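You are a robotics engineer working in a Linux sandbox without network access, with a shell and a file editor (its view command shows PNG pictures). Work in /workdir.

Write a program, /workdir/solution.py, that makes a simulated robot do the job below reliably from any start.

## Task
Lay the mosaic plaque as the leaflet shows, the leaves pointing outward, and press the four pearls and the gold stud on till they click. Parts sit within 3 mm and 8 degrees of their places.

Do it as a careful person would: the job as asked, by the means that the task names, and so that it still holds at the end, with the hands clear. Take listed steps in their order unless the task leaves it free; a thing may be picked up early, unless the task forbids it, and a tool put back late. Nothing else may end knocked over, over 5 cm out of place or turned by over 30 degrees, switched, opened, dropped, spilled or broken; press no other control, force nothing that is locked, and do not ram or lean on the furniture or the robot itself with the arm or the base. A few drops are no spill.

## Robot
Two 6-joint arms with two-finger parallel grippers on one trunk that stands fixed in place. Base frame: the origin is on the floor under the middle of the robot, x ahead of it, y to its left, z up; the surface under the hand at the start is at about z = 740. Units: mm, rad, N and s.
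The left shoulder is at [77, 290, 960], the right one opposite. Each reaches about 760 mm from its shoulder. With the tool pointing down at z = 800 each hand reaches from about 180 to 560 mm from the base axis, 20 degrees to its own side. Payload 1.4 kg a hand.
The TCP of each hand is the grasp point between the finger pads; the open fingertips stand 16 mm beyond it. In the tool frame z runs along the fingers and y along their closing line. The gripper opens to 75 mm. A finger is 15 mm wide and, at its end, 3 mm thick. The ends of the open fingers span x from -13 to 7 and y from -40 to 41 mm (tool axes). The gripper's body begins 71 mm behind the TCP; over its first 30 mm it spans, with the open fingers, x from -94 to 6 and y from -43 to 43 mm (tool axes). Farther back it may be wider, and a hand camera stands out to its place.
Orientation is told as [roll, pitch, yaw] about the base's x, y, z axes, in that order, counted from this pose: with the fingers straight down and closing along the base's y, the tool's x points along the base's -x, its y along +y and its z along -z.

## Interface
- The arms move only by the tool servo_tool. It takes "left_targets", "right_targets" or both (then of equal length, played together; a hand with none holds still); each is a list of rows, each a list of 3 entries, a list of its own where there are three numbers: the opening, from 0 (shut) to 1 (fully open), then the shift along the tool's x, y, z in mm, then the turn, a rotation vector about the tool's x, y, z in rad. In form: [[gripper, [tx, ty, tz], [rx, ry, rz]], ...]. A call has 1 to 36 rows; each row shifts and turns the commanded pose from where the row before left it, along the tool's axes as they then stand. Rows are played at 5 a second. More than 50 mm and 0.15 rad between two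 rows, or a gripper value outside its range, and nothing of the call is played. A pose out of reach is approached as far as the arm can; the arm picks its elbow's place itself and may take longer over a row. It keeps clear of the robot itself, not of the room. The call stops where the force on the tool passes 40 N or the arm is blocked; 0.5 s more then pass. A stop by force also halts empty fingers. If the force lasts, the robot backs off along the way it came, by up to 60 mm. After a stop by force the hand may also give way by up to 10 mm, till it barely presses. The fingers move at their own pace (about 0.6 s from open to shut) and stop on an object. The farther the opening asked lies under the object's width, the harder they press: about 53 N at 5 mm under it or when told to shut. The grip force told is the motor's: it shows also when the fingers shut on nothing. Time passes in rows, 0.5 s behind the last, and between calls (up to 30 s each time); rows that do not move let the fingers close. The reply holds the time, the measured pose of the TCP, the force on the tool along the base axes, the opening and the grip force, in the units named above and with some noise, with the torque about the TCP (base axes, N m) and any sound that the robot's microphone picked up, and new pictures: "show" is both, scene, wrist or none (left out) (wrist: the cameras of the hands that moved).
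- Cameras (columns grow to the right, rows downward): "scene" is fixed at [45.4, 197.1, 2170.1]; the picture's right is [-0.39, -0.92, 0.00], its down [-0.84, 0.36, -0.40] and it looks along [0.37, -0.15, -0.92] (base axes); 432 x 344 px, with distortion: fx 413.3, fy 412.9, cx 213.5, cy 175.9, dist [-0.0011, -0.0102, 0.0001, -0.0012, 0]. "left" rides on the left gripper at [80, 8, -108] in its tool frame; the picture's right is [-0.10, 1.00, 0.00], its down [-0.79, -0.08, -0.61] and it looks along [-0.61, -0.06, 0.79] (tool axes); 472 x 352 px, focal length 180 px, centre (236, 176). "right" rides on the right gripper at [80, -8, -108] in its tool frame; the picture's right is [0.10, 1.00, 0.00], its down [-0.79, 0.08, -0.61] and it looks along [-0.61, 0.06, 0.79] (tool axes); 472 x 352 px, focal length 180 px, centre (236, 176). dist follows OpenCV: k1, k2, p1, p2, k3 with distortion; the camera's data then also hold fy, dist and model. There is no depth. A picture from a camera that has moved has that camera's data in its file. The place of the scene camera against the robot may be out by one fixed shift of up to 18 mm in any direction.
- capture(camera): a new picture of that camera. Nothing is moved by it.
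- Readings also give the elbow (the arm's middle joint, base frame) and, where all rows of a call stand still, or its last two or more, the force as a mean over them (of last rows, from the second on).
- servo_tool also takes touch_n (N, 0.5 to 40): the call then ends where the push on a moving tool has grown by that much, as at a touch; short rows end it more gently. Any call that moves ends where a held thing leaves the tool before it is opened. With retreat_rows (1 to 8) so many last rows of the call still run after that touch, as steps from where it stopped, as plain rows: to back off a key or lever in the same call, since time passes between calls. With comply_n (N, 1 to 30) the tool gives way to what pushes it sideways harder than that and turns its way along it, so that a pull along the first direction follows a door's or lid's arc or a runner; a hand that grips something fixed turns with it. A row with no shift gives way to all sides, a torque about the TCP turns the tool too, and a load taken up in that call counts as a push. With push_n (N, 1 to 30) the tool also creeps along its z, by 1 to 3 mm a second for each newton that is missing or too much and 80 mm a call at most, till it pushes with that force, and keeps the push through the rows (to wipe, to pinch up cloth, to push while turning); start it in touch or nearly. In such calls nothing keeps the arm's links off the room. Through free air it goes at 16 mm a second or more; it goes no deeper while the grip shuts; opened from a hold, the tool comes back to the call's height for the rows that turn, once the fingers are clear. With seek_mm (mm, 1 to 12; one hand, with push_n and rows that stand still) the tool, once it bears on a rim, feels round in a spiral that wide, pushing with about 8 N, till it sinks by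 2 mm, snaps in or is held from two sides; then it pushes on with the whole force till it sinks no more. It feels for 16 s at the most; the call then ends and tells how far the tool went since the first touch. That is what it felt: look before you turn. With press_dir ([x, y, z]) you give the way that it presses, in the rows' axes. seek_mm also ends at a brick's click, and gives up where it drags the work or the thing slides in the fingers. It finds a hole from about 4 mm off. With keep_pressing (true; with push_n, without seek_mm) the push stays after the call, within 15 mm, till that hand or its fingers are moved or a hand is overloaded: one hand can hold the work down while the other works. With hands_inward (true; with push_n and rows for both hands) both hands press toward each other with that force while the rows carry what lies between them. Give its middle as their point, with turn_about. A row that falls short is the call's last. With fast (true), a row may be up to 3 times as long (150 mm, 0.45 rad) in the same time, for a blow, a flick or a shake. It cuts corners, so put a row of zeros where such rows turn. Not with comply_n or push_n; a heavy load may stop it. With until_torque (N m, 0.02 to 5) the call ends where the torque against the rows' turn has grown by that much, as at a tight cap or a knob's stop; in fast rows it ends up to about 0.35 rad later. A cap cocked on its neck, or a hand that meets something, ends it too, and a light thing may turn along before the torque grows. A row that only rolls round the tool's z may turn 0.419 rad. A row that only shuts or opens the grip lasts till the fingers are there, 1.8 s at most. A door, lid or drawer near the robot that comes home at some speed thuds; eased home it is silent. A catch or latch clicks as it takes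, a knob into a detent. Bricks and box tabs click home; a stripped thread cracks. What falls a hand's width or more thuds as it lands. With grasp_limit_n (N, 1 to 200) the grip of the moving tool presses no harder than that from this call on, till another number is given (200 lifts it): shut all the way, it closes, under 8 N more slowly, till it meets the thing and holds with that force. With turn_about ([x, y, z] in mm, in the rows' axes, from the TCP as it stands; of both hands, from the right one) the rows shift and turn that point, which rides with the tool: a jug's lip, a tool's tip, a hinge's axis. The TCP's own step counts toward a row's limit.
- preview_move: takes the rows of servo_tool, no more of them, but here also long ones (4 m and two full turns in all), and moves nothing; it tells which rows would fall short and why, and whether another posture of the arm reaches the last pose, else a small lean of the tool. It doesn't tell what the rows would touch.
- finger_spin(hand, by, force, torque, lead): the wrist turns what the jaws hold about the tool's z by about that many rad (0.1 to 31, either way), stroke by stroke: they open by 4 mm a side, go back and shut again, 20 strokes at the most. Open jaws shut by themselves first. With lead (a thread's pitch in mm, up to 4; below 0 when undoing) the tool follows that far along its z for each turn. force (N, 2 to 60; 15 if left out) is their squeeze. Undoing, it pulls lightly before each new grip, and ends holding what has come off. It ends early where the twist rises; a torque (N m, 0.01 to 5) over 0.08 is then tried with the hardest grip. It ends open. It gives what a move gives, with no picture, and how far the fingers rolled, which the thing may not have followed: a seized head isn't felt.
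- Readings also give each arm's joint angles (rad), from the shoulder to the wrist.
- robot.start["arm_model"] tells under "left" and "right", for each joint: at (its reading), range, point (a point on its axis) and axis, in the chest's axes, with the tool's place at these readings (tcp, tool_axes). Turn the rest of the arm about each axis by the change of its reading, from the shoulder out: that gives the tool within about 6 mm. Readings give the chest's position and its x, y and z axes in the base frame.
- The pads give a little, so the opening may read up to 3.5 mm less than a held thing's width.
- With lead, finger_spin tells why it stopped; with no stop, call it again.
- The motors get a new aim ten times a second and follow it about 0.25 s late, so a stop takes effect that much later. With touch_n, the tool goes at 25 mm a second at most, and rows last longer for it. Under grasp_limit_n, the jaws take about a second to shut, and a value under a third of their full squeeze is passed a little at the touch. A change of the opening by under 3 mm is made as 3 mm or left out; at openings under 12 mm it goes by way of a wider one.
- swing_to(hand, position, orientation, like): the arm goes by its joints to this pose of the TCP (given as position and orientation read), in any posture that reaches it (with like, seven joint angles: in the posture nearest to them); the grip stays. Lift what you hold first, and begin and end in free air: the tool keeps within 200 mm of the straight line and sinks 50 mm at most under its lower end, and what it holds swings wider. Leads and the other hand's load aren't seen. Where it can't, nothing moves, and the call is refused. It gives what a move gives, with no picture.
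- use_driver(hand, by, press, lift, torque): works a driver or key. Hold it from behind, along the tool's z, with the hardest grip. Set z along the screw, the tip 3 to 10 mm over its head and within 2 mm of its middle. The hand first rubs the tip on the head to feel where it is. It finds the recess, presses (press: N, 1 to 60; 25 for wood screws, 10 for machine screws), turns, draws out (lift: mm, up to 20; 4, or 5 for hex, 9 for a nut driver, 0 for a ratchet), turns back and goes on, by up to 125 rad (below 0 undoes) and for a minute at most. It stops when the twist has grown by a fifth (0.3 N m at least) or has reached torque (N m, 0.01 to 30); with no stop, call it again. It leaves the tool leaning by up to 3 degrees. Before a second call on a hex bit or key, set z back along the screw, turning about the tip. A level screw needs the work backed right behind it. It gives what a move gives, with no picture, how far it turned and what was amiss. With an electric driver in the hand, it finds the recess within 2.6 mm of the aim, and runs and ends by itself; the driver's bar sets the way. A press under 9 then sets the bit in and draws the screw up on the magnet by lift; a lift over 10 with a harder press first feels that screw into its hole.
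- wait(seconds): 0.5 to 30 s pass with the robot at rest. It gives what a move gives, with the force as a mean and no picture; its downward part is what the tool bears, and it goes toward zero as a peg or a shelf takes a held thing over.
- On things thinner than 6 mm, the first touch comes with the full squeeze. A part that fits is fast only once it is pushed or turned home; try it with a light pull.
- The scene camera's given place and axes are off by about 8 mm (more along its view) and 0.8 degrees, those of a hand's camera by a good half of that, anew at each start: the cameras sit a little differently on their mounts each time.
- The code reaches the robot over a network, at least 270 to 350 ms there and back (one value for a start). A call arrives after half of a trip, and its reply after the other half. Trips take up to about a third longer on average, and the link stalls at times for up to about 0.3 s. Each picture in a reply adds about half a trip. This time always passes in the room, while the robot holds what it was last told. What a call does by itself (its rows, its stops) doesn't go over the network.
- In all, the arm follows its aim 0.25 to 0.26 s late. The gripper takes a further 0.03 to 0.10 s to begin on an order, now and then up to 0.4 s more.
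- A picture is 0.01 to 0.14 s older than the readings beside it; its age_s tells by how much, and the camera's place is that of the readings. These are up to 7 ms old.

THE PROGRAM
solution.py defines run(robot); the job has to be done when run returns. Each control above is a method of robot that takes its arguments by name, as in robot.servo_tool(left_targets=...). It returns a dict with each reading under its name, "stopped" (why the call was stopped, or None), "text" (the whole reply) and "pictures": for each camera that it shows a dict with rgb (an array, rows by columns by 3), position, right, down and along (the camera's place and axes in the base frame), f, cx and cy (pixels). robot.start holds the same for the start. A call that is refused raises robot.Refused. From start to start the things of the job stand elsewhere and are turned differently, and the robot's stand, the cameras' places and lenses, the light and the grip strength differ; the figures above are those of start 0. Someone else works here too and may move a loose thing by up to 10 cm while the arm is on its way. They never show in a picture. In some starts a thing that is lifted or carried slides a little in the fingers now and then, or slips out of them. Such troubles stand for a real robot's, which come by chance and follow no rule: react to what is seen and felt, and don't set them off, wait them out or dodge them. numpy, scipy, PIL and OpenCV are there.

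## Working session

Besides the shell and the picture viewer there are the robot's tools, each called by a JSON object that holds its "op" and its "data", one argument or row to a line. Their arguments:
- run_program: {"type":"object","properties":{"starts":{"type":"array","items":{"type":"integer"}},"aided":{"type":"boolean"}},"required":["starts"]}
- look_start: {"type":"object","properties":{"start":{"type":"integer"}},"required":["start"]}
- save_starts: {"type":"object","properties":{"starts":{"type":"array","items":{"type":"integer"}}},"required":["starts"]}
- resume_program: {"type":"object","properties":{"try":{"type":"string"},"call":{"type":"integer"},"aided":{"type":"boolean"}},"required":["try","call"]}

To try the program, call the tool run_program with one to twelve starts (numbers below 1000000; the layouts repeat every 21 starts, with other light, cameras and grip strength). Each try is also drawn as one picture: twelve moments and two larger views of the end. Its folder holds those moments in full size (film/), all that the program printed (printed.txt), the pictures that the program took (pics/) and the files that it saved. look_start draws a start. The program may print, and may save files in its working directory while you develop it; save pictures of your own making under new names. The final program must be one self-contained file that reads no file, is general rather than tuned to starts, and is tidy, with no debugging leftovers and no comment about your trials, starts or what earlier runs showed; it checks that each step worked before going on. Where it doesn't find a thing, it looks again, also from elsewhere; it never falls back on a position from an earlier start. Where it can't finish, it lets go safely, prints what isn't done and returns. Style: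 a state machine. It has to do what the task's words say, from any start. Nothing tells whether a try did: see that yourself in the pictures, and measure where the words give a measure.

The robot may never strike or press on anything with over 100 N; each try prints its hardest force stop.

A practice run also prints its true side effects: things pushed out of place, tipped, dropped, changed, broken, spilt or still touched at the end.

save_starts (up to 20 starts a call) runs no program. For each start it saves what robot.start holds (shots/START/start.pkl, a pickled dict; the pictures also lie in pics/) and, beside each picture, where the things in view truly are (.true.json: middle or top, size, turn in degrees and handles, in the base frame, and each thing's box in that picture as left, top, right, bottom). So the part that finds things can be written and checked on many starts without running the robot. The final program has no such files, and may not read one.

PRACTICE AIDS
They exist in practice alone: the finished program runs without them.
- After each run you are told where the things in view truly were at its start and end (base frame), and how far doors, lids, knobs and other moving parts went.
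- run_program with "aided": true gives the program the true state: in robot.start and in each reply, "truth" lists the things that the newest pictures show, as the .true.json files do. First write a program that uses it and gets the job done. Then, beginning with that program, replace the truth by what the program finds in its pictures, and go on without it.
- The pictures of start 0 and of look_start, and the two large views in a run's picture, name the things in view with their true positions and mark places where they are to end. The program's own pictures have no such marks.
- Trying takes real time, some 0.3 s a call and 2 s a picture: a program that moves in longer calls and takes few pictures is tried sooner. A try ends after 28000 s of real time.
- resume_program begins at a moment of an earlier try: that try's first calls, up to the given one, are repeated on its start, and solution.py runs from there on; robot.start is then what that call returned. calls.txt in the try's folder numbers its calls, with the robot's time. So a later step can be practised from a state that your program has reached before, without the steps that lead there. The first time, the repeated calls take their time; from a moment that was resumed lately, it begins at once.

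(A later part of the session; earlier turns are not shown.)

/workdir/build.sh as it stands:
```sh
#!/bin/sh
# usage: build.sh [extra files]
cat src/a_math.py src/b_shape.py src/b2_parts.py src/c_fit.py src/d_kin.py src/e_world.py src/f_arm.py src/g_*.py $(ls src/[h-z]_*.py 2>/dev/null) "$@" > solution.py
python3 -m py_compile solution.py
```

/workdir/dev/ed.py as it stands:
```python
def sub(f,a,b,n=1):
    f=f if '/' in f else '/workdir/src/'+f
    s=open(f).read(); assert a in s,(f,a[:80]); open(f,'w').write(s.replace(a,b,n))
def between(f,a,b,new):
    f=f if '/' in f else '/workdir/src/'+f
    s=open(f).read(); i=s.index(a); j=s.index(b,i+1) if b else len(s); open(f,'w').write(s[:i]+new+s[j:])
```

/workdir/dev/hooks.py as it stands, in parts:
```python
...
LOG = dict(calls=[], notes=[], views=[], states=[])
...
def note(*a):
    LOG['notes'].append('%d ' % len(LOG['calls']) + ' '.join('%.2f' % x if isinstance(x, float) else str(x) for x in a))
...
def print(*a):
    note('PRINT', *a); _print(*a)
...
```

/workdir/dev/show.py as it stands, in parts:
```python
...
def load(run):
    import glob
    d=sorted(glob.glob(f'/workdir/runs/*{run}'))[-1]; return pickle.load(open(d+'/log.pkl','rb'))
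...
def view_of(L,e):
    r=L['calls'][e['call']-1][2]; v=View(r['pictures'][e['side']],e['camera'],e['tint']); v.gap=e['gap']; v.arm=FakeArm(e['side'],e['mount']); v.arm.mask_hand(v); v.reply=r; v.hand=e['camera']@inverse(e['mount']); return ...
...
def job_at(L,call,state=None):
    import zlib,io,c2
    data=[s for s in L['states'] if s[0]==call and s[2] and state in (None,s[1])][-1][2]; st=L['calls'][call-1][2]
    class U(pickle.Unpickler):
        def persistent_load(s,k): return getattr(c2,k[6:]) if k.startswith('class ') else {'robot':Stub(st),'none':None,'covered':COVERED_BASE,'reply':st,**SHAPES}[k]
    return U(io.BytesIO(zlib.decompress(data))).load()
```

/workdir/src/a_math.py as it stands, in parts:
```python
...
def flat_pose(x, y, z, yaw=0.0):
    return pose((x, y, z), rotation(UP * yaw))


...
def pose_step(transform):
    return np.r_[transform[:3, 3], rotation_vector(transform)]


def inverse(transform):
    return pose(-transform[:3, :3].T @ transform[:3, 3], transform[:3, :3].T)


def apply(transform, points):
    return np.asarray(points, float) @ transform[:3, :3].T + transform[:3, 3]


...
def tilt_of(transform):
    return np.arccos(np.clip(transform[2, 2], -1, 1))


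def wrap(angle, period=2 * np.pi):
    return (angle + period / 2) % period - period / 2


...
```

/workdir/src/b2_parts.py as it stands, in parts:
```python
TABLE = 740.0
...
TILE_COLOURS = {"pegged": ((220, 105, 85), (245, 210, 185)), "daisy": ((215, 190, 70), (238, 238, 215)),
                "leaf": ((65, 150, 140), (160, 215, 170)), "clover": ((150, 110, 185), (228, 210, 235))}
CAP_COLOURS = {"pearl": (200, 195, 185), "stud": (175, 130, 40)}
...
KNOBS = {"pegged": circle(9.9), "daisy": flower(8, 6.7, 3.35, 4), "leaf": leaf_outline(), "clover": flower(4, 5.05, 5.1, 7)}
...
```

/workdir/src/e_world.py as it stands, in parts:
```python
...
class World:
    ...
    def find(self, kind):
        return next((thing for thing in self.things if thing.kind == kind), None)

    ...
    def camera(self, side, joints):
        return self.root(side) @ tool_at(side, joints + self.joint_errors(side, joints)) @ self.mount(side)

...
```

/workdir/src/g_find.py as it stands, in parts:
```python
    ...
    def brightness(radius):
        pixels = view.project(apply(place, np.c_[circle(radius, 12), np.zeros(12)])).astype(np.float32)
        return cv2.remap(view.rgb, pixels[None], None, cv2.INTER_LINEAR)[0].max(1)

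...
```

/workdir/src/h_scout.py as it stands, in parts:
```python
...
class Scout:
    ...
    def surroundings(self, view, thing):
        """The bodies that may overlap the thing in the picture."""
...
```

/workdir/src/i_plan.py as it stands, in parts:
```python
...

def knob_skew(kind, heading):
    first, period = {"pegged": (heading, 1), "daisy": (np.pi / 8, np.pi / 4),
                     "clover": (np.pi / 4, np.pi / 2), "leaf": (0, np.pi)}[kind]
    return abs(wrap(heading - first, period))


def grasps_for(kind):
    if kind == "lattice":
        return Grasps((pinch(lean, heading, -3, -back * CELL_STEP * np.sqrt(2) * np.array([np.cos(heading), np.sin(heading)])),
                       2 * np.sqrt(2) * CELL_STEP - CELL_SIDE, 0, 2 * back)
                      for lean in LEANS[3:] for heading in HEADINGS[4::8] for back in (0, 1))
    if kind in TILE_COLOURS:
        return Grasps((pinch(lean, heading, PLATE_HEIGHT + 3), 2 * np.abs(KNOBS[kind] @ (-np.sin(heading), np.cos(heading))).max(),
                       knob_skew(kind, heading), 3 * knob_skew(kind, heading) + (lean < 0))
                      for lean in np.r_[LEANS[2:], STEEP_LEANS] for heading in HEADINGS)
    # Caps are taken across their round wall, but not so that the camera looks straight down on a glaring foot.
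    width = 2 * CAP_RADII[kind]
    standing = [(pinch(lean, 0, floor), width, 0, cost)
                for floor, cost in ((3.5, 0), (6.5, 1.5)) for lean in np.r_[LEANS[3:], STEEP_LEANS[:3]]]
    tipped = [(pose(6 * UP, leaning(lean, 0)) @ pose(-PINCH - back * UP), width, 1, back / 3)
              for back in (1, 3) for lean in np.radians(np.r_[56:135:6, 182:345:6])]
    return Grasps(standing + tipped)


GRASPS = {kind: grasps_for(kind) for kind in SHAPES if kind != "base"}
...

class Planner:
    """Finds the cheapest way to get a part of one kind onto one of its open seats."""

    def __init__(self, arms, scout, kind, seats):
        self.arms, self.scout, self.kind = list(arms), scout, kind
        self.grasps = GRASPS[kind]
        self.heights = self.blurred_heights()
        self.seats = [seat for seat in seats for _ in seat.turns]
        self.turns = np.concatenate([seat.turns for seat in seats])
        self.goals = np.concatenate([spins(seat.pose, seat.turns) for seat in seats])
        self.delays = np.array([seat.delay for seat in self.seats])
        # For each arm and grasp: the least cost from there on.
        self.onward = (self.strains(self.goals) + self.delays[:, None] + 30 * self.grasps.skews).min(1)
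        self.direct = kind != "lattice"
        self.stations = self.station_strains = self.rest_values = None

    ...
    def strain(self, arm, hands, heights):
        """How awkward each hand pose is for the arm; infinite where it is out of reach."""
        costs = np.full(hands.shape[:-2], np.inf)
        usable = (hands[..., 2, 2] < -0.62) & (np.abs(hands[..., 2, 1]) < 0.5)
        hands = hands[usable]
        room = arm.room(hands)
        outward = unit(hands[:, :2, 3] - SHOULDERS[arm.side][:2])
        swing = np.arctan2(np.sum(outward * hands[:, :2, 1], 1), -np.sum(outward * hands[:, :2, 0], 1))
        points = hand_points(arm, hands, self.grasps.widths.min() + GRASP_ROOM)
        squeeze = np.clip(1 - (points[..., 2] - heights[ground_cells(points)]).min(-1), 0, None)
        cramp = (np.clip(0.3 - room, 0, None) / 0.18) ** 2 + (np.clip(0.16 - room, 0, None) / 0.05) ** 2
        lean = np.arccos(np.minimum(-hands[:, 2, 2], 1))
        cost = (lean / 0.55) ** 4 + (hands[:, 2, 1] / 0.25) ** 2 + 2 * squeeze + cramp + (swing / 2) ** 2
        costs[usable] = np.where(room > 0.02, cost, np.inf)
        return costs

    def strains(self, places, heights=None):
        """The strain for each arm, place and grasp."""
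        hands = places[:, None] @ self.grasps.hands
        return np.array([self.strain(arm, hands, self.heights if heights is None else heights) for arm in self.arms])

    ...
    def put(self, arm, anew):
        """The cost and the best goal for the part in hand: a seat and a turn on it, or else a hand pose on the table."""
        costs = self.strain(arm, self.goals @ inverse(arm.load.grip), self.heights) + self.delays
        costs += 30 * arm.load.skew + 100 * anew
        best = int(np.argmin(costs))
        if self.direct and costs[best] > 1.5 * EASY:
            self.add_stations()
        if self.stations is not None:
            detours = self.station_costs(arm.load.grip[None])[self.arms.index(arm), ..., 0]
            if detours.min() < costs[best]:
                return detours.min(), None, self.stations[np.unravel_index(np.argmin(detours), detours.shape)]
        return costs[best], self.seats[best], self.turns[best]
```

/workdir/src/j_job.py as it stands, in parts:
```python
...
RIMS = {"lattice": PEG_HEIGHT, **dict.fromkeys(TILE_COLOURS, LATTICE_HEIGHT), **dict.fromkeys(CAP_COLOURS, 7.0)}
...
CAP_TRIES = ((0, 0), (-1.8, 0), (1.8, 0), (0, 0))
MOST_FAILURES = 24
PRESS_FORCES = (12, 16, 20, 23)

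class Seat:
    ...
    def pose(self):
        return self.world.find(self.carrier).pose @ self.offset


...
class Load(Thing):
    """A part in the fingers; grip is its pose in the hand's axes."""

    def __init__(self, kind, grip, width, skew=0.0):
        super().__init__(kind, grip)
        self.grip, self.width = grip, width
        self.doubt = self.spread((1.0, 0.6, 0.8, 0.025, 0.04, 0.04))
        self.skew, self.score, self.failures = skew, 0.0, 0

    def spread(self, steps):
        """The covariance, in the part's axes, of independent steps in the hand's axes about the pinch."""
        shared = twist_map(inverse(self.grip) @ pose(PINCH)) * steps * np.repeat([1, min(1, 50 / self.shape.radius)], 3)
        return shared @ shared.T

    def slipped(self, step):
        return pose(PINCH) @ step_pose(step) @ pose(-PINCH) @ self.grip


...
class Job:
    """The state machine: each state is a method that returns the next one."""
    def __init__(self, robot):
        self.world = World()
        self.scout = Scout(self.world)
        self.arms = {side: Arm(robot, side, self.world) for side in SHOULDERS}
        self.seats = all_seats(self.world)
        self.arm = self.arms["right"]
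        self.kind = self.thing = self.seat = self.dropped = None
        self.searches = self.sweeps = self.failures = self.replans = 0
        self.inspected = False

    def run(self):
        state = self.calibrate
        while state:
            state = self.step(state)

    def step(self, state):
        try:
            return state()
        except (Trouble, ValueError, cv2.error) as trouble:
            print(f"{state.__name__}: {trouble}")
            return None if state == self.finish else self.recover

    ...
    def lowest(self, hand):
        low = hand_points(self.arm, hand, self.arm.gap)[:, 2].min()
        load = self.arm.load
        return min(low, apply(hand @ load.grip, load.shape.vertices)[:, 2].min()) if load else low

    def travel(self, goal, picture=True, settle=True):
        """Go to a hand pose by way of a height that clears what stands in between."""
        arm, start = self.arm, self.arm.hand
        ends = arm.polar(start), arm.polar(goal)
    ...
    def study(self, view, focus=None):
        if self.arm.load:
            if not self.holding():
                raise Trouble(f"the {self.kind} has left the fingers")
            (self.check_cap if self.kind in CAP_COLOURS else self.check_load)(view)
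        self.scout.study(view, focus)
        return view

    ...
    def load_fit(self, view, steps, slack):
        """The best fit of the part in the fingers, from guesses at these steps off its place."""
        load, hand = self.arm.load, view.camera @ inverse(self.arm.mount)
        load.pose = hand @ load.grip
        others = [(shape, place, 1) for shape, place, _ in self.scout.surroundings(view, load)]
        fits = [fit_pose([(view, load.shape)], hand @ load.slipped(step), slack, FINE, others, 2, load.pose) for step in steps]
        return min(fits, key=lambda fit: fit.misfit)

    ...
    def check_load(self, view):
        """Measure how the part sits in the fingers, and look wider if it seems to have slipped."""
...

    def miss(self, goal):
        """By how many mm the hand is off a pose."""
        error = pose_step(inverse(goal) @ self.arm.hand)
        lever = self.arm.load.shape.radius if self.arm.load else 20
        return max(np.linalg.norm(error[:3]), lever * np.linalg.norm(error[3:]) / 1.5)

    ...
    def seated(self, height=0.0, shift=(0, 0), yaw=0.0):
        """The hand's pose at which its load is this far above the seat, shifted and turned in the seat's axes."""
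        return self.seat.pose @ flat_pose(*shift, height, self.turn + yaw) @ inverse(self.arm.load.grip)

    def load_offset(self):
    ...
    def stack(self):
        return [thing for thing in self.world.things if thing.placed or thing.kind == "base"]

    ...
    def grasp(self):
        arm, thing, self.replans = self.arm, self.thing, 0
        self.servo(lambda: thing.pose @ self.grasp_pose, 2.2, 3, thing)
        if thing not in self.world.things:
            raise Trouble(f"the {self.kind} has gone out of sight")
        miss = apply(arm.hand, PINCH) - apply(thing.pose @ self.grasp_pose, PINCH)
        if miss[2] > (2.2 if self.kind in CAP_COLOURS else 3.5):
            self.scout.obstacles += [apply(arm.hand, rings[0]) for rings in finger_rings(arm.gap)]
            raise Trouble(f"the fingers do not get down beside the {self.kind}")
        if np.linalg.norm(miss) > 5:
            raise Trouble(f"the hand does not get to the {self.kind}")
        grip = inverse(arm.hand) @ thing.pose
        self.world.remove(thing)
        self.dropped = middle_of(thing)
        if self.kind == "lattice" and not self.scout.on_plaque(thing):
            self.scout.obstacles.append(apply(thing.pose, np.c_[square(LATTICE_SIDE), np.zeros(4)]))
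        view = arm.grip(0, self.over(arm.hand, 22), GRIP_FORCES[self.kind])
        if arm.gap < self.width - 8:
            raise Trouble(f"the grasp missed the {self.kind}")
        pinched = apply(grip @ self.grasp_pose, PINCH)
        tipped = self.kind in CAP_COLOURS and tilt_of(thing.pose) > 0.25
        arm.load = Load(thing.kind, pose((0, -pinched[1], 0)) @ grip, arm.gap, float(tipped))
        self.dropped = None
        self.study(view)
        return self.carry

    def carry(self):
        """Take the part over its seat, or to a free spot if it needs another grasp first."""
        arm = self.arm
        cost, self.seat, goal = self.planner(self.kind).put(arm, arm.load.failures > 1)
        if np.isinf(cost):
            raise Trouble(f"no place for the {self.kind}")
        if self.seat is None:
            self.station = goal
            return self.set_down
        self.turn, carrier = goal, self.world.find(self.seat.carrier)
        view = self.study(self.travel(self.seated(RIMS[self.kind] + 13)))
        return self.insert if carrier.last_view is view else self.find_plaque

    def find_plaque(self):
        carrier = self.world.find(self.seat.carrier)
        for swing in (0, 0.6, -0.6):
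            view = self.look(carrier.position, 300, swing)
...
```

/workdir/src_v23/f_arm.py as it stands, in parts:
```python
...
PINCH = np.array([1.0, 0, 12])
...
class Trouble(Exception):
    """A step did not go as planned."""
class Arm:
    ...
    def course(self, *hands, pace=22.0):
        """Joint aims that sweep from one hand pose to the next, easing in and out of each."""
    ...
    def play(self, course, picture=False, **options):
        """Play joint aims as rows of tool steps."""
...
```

View /workdir/v/a.png

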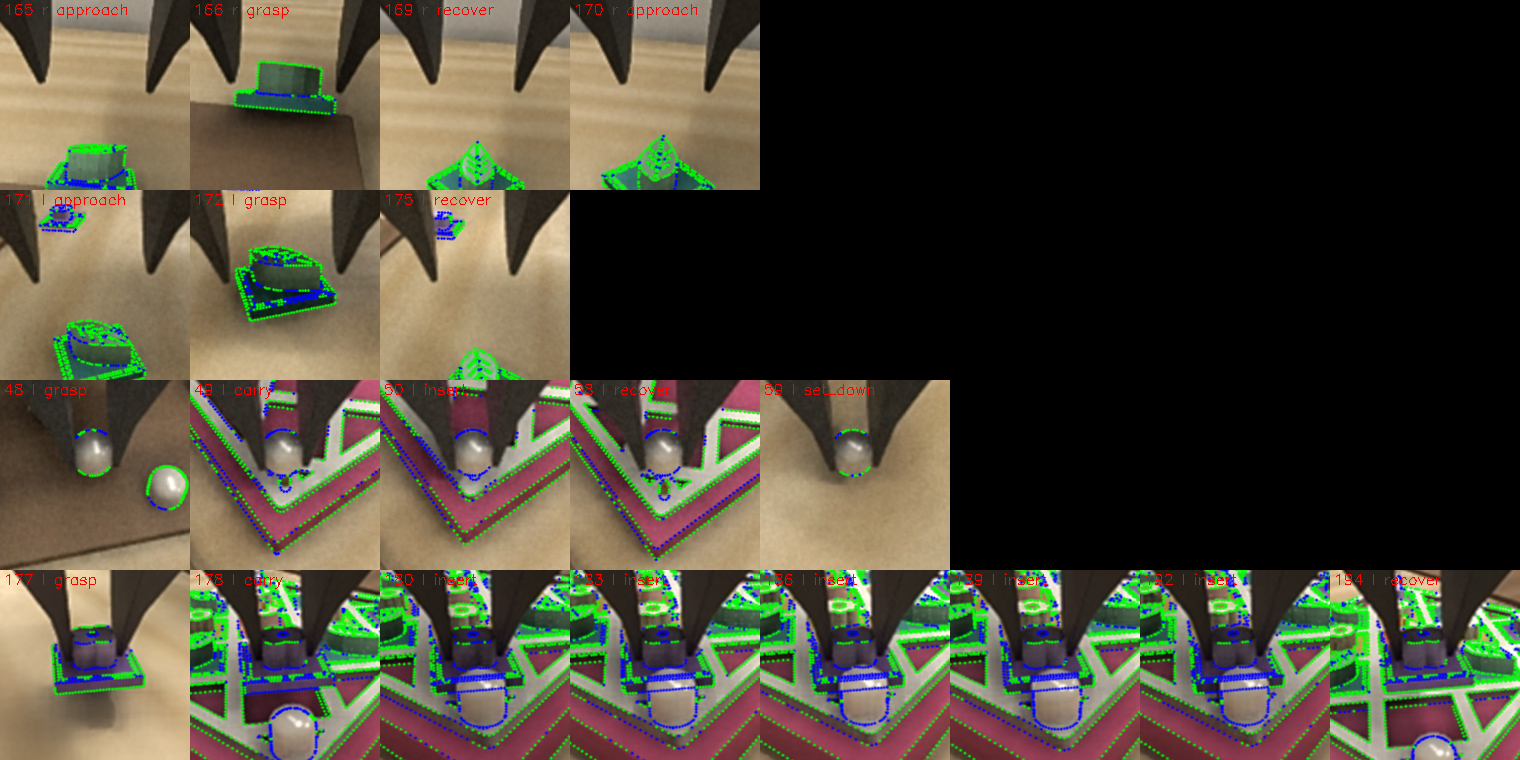

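```bash
cd /workdir; grep -H -E "left the fingers|thud|left the tool|leaves the" runs/0[12]*/notes.txt | cut -c1-200 | head -20; echo; cat runs/02[345]*/printed.txt | grep -v "^calls" | sed -E 's/\[.*//' | sort | uniq -c | sort -rn; grep -h "!" runs/02[345]*/notes.txt | sed -E 's/^[0-9]+ //; s/[0-9.]+/N/g' | cut -c1-90 | sort | uniq -c | sort -rn | head
```

```text
runs/021_start2/notes.txt:96 ! stopped in row 8 (left hand): the held thing left the tool; the commanded pose is now the measured one
runs/021_start2/notes.txt:96 PRINT insert: the left arm stopped: stopped in row 8 (left hand): the held thing left the tool; the commanded pose is now the measured one

     41 choose: no grasp for the stud
     25 approach: the stud is not where it was
     22   return np.clip((0.9 - brightness(1.2).min() / np.percentile(brightness(5.5), 25)) / 0.25, -0.3, 1)
     19 approach: the pearl is not where it was
     16 grasp: the fingers do not get down beside the stud
     16 The plaque is laid.
     12 solution.py:1134: RuntimeWarning: divide by zero encountered in scalar divide
     10 solution.py:1134: RuntimeWarning: invalid value encountered in scalar divide
      5 grasp: the right arm does not reach 
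      4 Not laid: stud
      3 press: the stud did not click on
      3 insert: the stud does not go in
      3 insert: the right arm does not reach 
      3 grasp: the fingers do not get down beside the pearl
      3 approach: the daisy is not where it was
      2 press: the pearl did not click on
      2 insert: the pearl does not go in
      2 insert: the leaf does not go in
      2 grasp: the stud has gone out of sight
      2 grasp: the grasp missed the leaf
      2 carry: the right arm stopped: out of reach
      1 inspect: a daisy tile does not sit in its cell
      1 insert: the right arm does not reach far enough
      1 insert: the left arm does not reach 
      1 insert: the daisy does not go in
      1 insert: the clover does not go in
      1 grasp: the leaf has gone out of sight
      1 grasp: the clover has gone out of sight
      1 approach: the right arm stopped: out of reach
     88 ! heard: snap
      3 ! right hand out of reach, approached as far as the arm can: row N (row N: joint N at its 
      2 ! right hand out of reach, approached as far as the arm can: row N (row N: the arm can't t
      1 ! left hand out of reach, approached as far as the arm can: row N (row N: the arm can't ta
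```

```bash
cd /workdir; rm -rf src_v25; cp -r src src_v25; cd dev; cat ed.py; cat > p1.py <<'E'
from ed import *
sub('g_find.py','''brightness(1.2).min() / np.percentile(brightness(5.5), 25))''','''brightness(1.2).min() / (np.percentile(brightness(5.5), 25) + 1))''')
# planner
sub('i_plan.py','''        cramp = (np.clip''','''        squeeze += 6 * np.clip(TABLE + 1.5 - points[..., 2].min(-1), 0, None)
        cramp = (np.clip''')
sub('i_plan.py','''class Planner:''','''def blindness(kind, hands):
    """The cost of leaning so far over a seat that the laid tiles hide the held one from the camera."""
    return 40 * np.clip(hands[..., 2, 2] + 0.85, 0, None) * (kind in TILE_COLOURS)


class Planner:''')
sub('i_plan.py','''        self.onward = (self.strains(self.goals) + self.delays[:, None] + 30 * self.grasps.skews).min(1)
''','''        self.onward = (self.strains(self.goals) + self.delays[:, None]).min(1)
        self.onward += 30 * self.grasps.skews + blindness(kind, self.grasps.hands)
''')
sub('i_plan.py','''        costs += 30 * arm.load.skew + 100 * anew
''','''        costs += 30 * arm.load.skew + blindness(self.kind, inverse(arm.load.grip)) + 100 * anew
''')
sub('i_plan.py','''    return abs(wrap(heading - first, period))
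''','''    return wrap(heading - first, period)
''')
sub('i_plan.py','''def knob_skew(kind, heading):
''','''def knob_skew(kind, heading):
    """By how much a tile's knob has to turn to sit square in jaws with this heading."""
''')
sub('i_plan.py','''                       knob_skew(kind, heading), 3 * knob_skew(kind, heading) + (lean < 0))''','''                       abs(knob_skew(kind, heading)), 3 * abs(knob_skew(kind, heading)) + (lean < 0))''')
# job
sub('j_job.py','''        others = [(shape, place, 1) for shape, place, _ in self.scout.surroundings(view, load)]
''','''        nearer = np.linalg.norm((load.position - view.camera[:3, 3])[:2]) - 15
        others = [(shape, place, 3 if shape.radius < 50 and np.linalg.norm((place - view.camera)[:2, 3]) < nearer else 1)
                  for shape, place, _ in self.scout.surroundings(view, load)]
''')
sub('j_job.py','''        return self.seat.pose @ flat_pose(*shift, height, self.turn + yaw) @ inverse(self.arm.load.grip)
''','''        load = self.arm.load
        slip = pose_step(inverse(load.planned_grip) @ load.grip)
        if np.linalg.norm(slip[:3]) > 6 or np.linalg.norm(slip[3:]) > 0.14:
            raise Trouble(f"the {self.kind} seems to have slipped")
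        return self.seat.pose @ flat_pose(*shift, height, self.turn + yaw) @ inverse(load.grip)
''')
sub('j_job.py','''        self.grip, self.width = grip, width
''','''        self.grip, self.planned_grip, self.width = grip, grip, width
''')
sub('j_job.py','''        self.turn, carrier = goal, self.world.find(self.seat.carrier)
        view = self.study(self.travel(self.seated(RIMS[self.kind] + 13)))
        return self.insert if carrier.last_view is view else self.find_plaque

    def find_plaque(self):
        carrier = self.world.find(self.seat.carrier)
''','''        self.turn, arm.load.planned_grip = goal, arm.load.grip
        view = self.study(self.travel(self.seated(RIMS[self.kind] + 13)))
        return self.insert if any(thing.last_view is view for thing in self.stack()) else self.find_plaque

    def find_plaque(self):
        """Look for the plaque from farther off, since it may have been moved."""
        carrier = self.world.find(self.seat.carrier)
        self.arm.load.failures += 1
''')
sub('j_job.py','''        state = self.calibrate
        while state:
            state = self.step(state)
''','''        state, steps = self.calibrate, 0
        while state:
            steps += 1
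            state = self.step(state if steps < MOST_STEPS else self.finish)
''')
sub('j_job.py','MOST_FAILURES = 24\n','MOST_FAILURES, MOST_STEPS = 24, 1200\n')
sub('j_job.py','''        if arm.gap < self.width - 8:
            raise Trouble(f"the grasp missed the {self.kind}")
        pinched = apply(grip @ self.grasp_pose, PINCH)
        tipped = self.kind in CAP_COLOURS and tilt_of(thing.pose) > 0.25
        arm.load = Load(thing.kind, pose((0, -pinched[1], 0)) @ grip, arm.gap, float(tipped))
''','''        if arm.gap < GRASPS[self.kind].widths.min() - 8:
            raise Trouble(f"the grasp missed the {self.kind}")
        pinched = apply(grip @ self.grasp_pose, PINCH)
        tipped = self.kind in CAP_COLOURS and tilt_of(thing.pose) > 0.25
        turned = self.kind in TILE_COLOURS and arm.gap < self.width - 5
        if turned:
            grip = grip @ flat_pose(0, 0, 0, knob_skew(self.kind, np.arctan2(-grip[1, 0], grip[1, 1])))
        arm.load = Load(thing.kind, pose((0, -pinched[1], 0)) @ grip, arm.gap, float(tipped or turned))
''')
E
python3 p1.py; cat > t83.py <<'E'
from show import *
import glob
# gap after grip against planned width, per kind
R={}
for d in sorted(glob.glob('/workdir/runs/025_*')):
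    L=pickle.load(open(d+'/log.pkl','rb'))
    for e in L['views']:
        if e['state']=='grasp' and e['load']:
            k,g,t=e['load']
            if k in TILE_COLOURS:
                h=np.arctan2(-t[1,0],t[1,1]); w=2*np.abs(KNOBS[k]@(-np.sin(h),np.cos(h))).max()
                h2=np.arctan2(-g[1,0],g[1,1])
                R.setdefault(k,[]).append((abs(knob_skew(k,h))*57,w,e['gap'],abs(knob_skew(k,h2))*57))
for k,v in R.items():
    v=np.array(v); print(k,GRASPS[k].widths.min().round(1),len(v),'gap-w',np.percentile(v[:,2]-v[:,1],[0,50,100])); print(v[v[:,0]>7].round(0).tolist())
E
python3 t83.py
```

```text
def sub(f,a,b,n=1):
    f=f if '/' in f else '/workdir/src/'+f
    s=open(f).read(); assert a in s,(f,a[:80]); open(f,'w').write(s.replace(a,b,n))
def between(f,a,b,new):
    f=f if '/' in f else '/workdir/src/'+f
    s=open(f).read(); i=s.index(a); j=s.index(b,i+1) if b else len(s); open(f,'w').write(s[:i]+new+s[j:])
pegged 19.6 12 gap-w [-2.06 -1.66 -1.39]
[]
daisy 18.9 48 gap-w [-1.29 -0.8  -0.59]
[]
leaf 15.8 70 gap-w [-5.66 -1.81 -1.41]
[[34.0, 21.0, 15.0, 23.0], [22.0, 18.0, 15.0, 21.0], [34.0, 21.0, 15.0, 21.0], [11.0, 17.0, 14.0, 9.0], [33.0, 21.0, 15.0, 19.0], [12.0, 17.0, 15.0, 13.0], [11.0, 17.0, 15.0, 11.0], [11.0, 17.0, 15.0, 11.0], [11.0, 17.0, 15.0, 11.0]]
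clover 17.3 50 gap-w [0.51 0.7  0.92]
[]
```

```bash
cd /workdir/dev; cat > p1.py <<'E'
from ed import *
between('j_job.py','''        pinched = apply(grip @ self.grasp_pose, PINCH)
''','''        self.dropped = None
        self.study(view)
        return self.carry
''','''        arm.load = self.gripped(pose((0, -apply(grip @ self.grasp_pose, PINCH)[1], 0)) @ grip)
''')
sub('j_job.py','''    def miss(self, goal):
''','''    def gripped(self, grip):
        """The part that has just been pinched; a knob that lay askew may have turned square in the jaws."""
        gap = self.arm.gap
        if self.kind not in TILE_COLOURS:
            return Load(self.kind, grip, gap, self.kind in CAP_COLOURS and tilt_of(self.thing.pose) > 0.25)
        skew = knob_skew(self.kind, np.arctan2(-grip[1, 0], grip[1, 1]))
        return Load(self.kind, grip @ flat_pose(0, 0, 0, skew * (gap < self.width - 2.8)), gap, abs(skew) > 0.3)

    def miss(self, goal):
''')
sub('j_job.py','''    """A part in the fingers; grip is its pose in the hand's axes."""

    def __init__(self, kind, grip, width, skew=0.0):''','''    """A part in the fingers; grip is its pose in the hand's axes. If it is held askew, it needs another grasp."""

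    def __init__(self, kind, grip, width, askew):''')
sub('j_job.py','self.skew, self.score, self.failures = skew, 0.0, 0','self.askew, self.score, self.failures = askew, 0.0, 0')
sub('i_plan.py','30 * arm.load.skew','30 * arm.load.askew')
E
python3 p1.py; cat t46.py | head -40; cat > t84.py <<'E'
# replay load checks with occlusion ranks
from show import *
for run,c0,c1 in (('025_start29',196,206),('025_start29',240,250),('025_start38',178,187)):
    L=load(run); j=job_at(L,c0,'insert'); a=j.arm; ld=a.load; g0=ld.grip; ld.planned_grip=g0
    for e in L['views']:
        if c0<e['call']<=c1:
            v=view_of(L,e); v.arm=a; ld.grip=g0
            j.check_load(v); print(run,e['call'],'%.2f'%ld.score,pose_step(inverse(g0)@ld.grip)*[1,1,1,57,57,57])
E
python3 t84.py
```

```text
from c2 import *
KN={'plaque base':'base','mosaic lattice':'lattice','corner pearl':'pearl'}
for s in range(20):
    st=pickle.load(open(f'/workdir/shots/{s}/start.pkl','rb')); J=Job(Stub(st)); J.scout.woodness[:]=1
    T=true_things(s); things=[]
    for t in T:
        k=KN.get(t['name']) or ('stud' if 'stud' in t['name'] else t['name'].split()[0])
        if k not in SHAPES: continue
        c=np.array(t['centre']); y=np.radians(t['yaw'])
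        if k=='base': B=J.world.add(k,flat_pose(c[0],c[1],758,y),np.ones(6)); continue
        things.append((k,c,y,np.radians(t['tilt'])))
    lat=J.world.add('lattice',B.pose.copy(),np.ones(6)); lat.placed=True
    def P(k,c,y,tilt,d): return pose(c,rotation(np.array([np.cos(d),np.sin(d),0])*tilt)@rotation(UP*y))@pose(-SHAPES[k].middle)
    objs=[J.world.add(k,P(k,c,y,t,0),np.ones(6)) if k!='lattice' else Thing(k,P(k,c,y,t,0)) for k,c,y,t in things]
    out=[];t0=time.time()
    for kind in ORDER:
        pl=J.planner(kind); row=[]
        for o,(k,c,y,t) in zip(objs,things):
            if k!=kind: continue
            cs=[]
            for d in (np.arange(6)*np.pi/3 if t>.05 else [0]):
                o.pose=P(k,c,y,t,d); cs.append(pl.pick({o:0},0)[0])
            row.append('%.0f'%cs[0] if len(cs)==1 else '(%.0f° %.0f-%.0f i%d)'%(57*t,min(cs),max([c for c in cs if c<1e9]+[0]),np.isinf(cs).sum()))
        out.append(kind[:2]+':'+','.join(row))
    print(s,' '.join(out),'%.0fs'%(time.time()-t0),flush=True)
025_start29 198 0.51 [-0.42 -0.09 -0.47 -0.05  2.28  0.52]
025_start29 199 0.77 [ 0.34  0.1   0.48 -3.22  6.35  1.79]
025_start29 201 0.67 [ 0.21 -0.06 -0.22 -0.3   0.88 -0.02]
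025_start29 202 0.60 [ 0.08 -0.09 -0.03 -0.24  0.61 -0.  ]
025_start29 203 0.58 [ 0.34 -0.16 -0.23 -0.18  0.37  0.02]
025_start29 205 0.59 [-0.66 -0.12 -0.27 -0.1   2.18 -0.2 ]
025_start29 206 0.64 [ 0.28 -0.38 -0.1  -0.09  0.98  0.11]
025_start29 241 0.62 [-0.4  -0.1  -0.35 -0.07  1.64  0.86]
025_start29 242 0.65 [-0.11 -0.03 -0.03  0.09  0.14  0.06]
025_start29 244 0.70 [ 0.11  0.14 -0.78  0.47  3.77  3.2 ]
025_start29 245 0.60 [-0.5  -0.04  0.18 -0.05  0.71  0.24]
025_start29 246 0.64 [-0.62 -0.03  0.03  0.01  1.18 -0.14]
025_start29 248 0.56 [-0.98 -0.07 -0.24 -0.32  3.81  0.54]
025_start29 249 0.76 [ 1.74  0.07 -0.65 -0.61  5.65  2.27]
025_start29 250 0.87 [ 0.24  0.01 -0.34  0.02  6.13  0.07]
025_start38 180 0.58 [ 0.28  0.02  0.08  0.19 -0.04  0.04]
025_start38 181 0.61 [-0.18 -0.35  0.28 -0.9   0.68  0.38]
025_start38 183 0.70 [ 0.16 -0.05  0.04  0.06  0.02  0.19]
025_start38 184 0.65 [-0.08 -0.26  0.15 -0.31  0.28  0.42]
025_start38 186 0.60 [ 0.1   0.01 -0.01  0.15 -0.18  0.11]
025_start38 187 0.68 [ 0.03 -0.26  0.22 -0.39  0.15  0.43]
```

```bash
cd /workdir; cat > dev/faults.py <<'E'


# ---- fault injection: let some loads go in mid-carry ----
_frng = None; _fcount = [0]
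_carry = Job.carry
def carry(self):
    global _frng
    arm = self.arm
    if _frng is None: _frng = np.random.default_rng(int(abs(LOG['start']['left_position'][0]) * 1000) + SEED)
    if not hasattr(arm.load, 'seen'):
        arm.load.seen = True
        if _fcount[0] < MOST_DROPS and _frng.random() < DROP_CHANCE.get(self.kind, DROP_CHANCE['any']):
            _fcount[0] += 1
            share = _frng.random(); play = arm.play
            def faulty(course, picture=False, **o):
                del arm.play
                n = max(int((len(course) - 8) * share), 1)
                play(course[:n]); note('DROP', self.kind, 'share %.2f' % share, apply(arm.hand @ arm.load.grip, arm.load.shape.middle).round())
                arm.opening = min(arm.gap + 12, 75); play(course[n - 1:n + 2]); arm.opening = 0; play([arm.aim] * 2)
                arm.aim = arm.joints
                raise Trouble('injected drop')
            arm.play = faulty
    try: return _carry(self)
    finally: arm.__dict__.pop('play', None) if self.seat is not None else None
Job.carry = carry
SEED, MOST_DROPS, DROP_CHANCE = 1, 6, dict(any=0.25, lattice=0.35)
E
sed -i 's/^    finally: arm.__dict__.pop.*/    finally: pass/' dev/faults.py; ./build.sh dev/hooks.py dev/faults.py
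```

```text
(no output)
```

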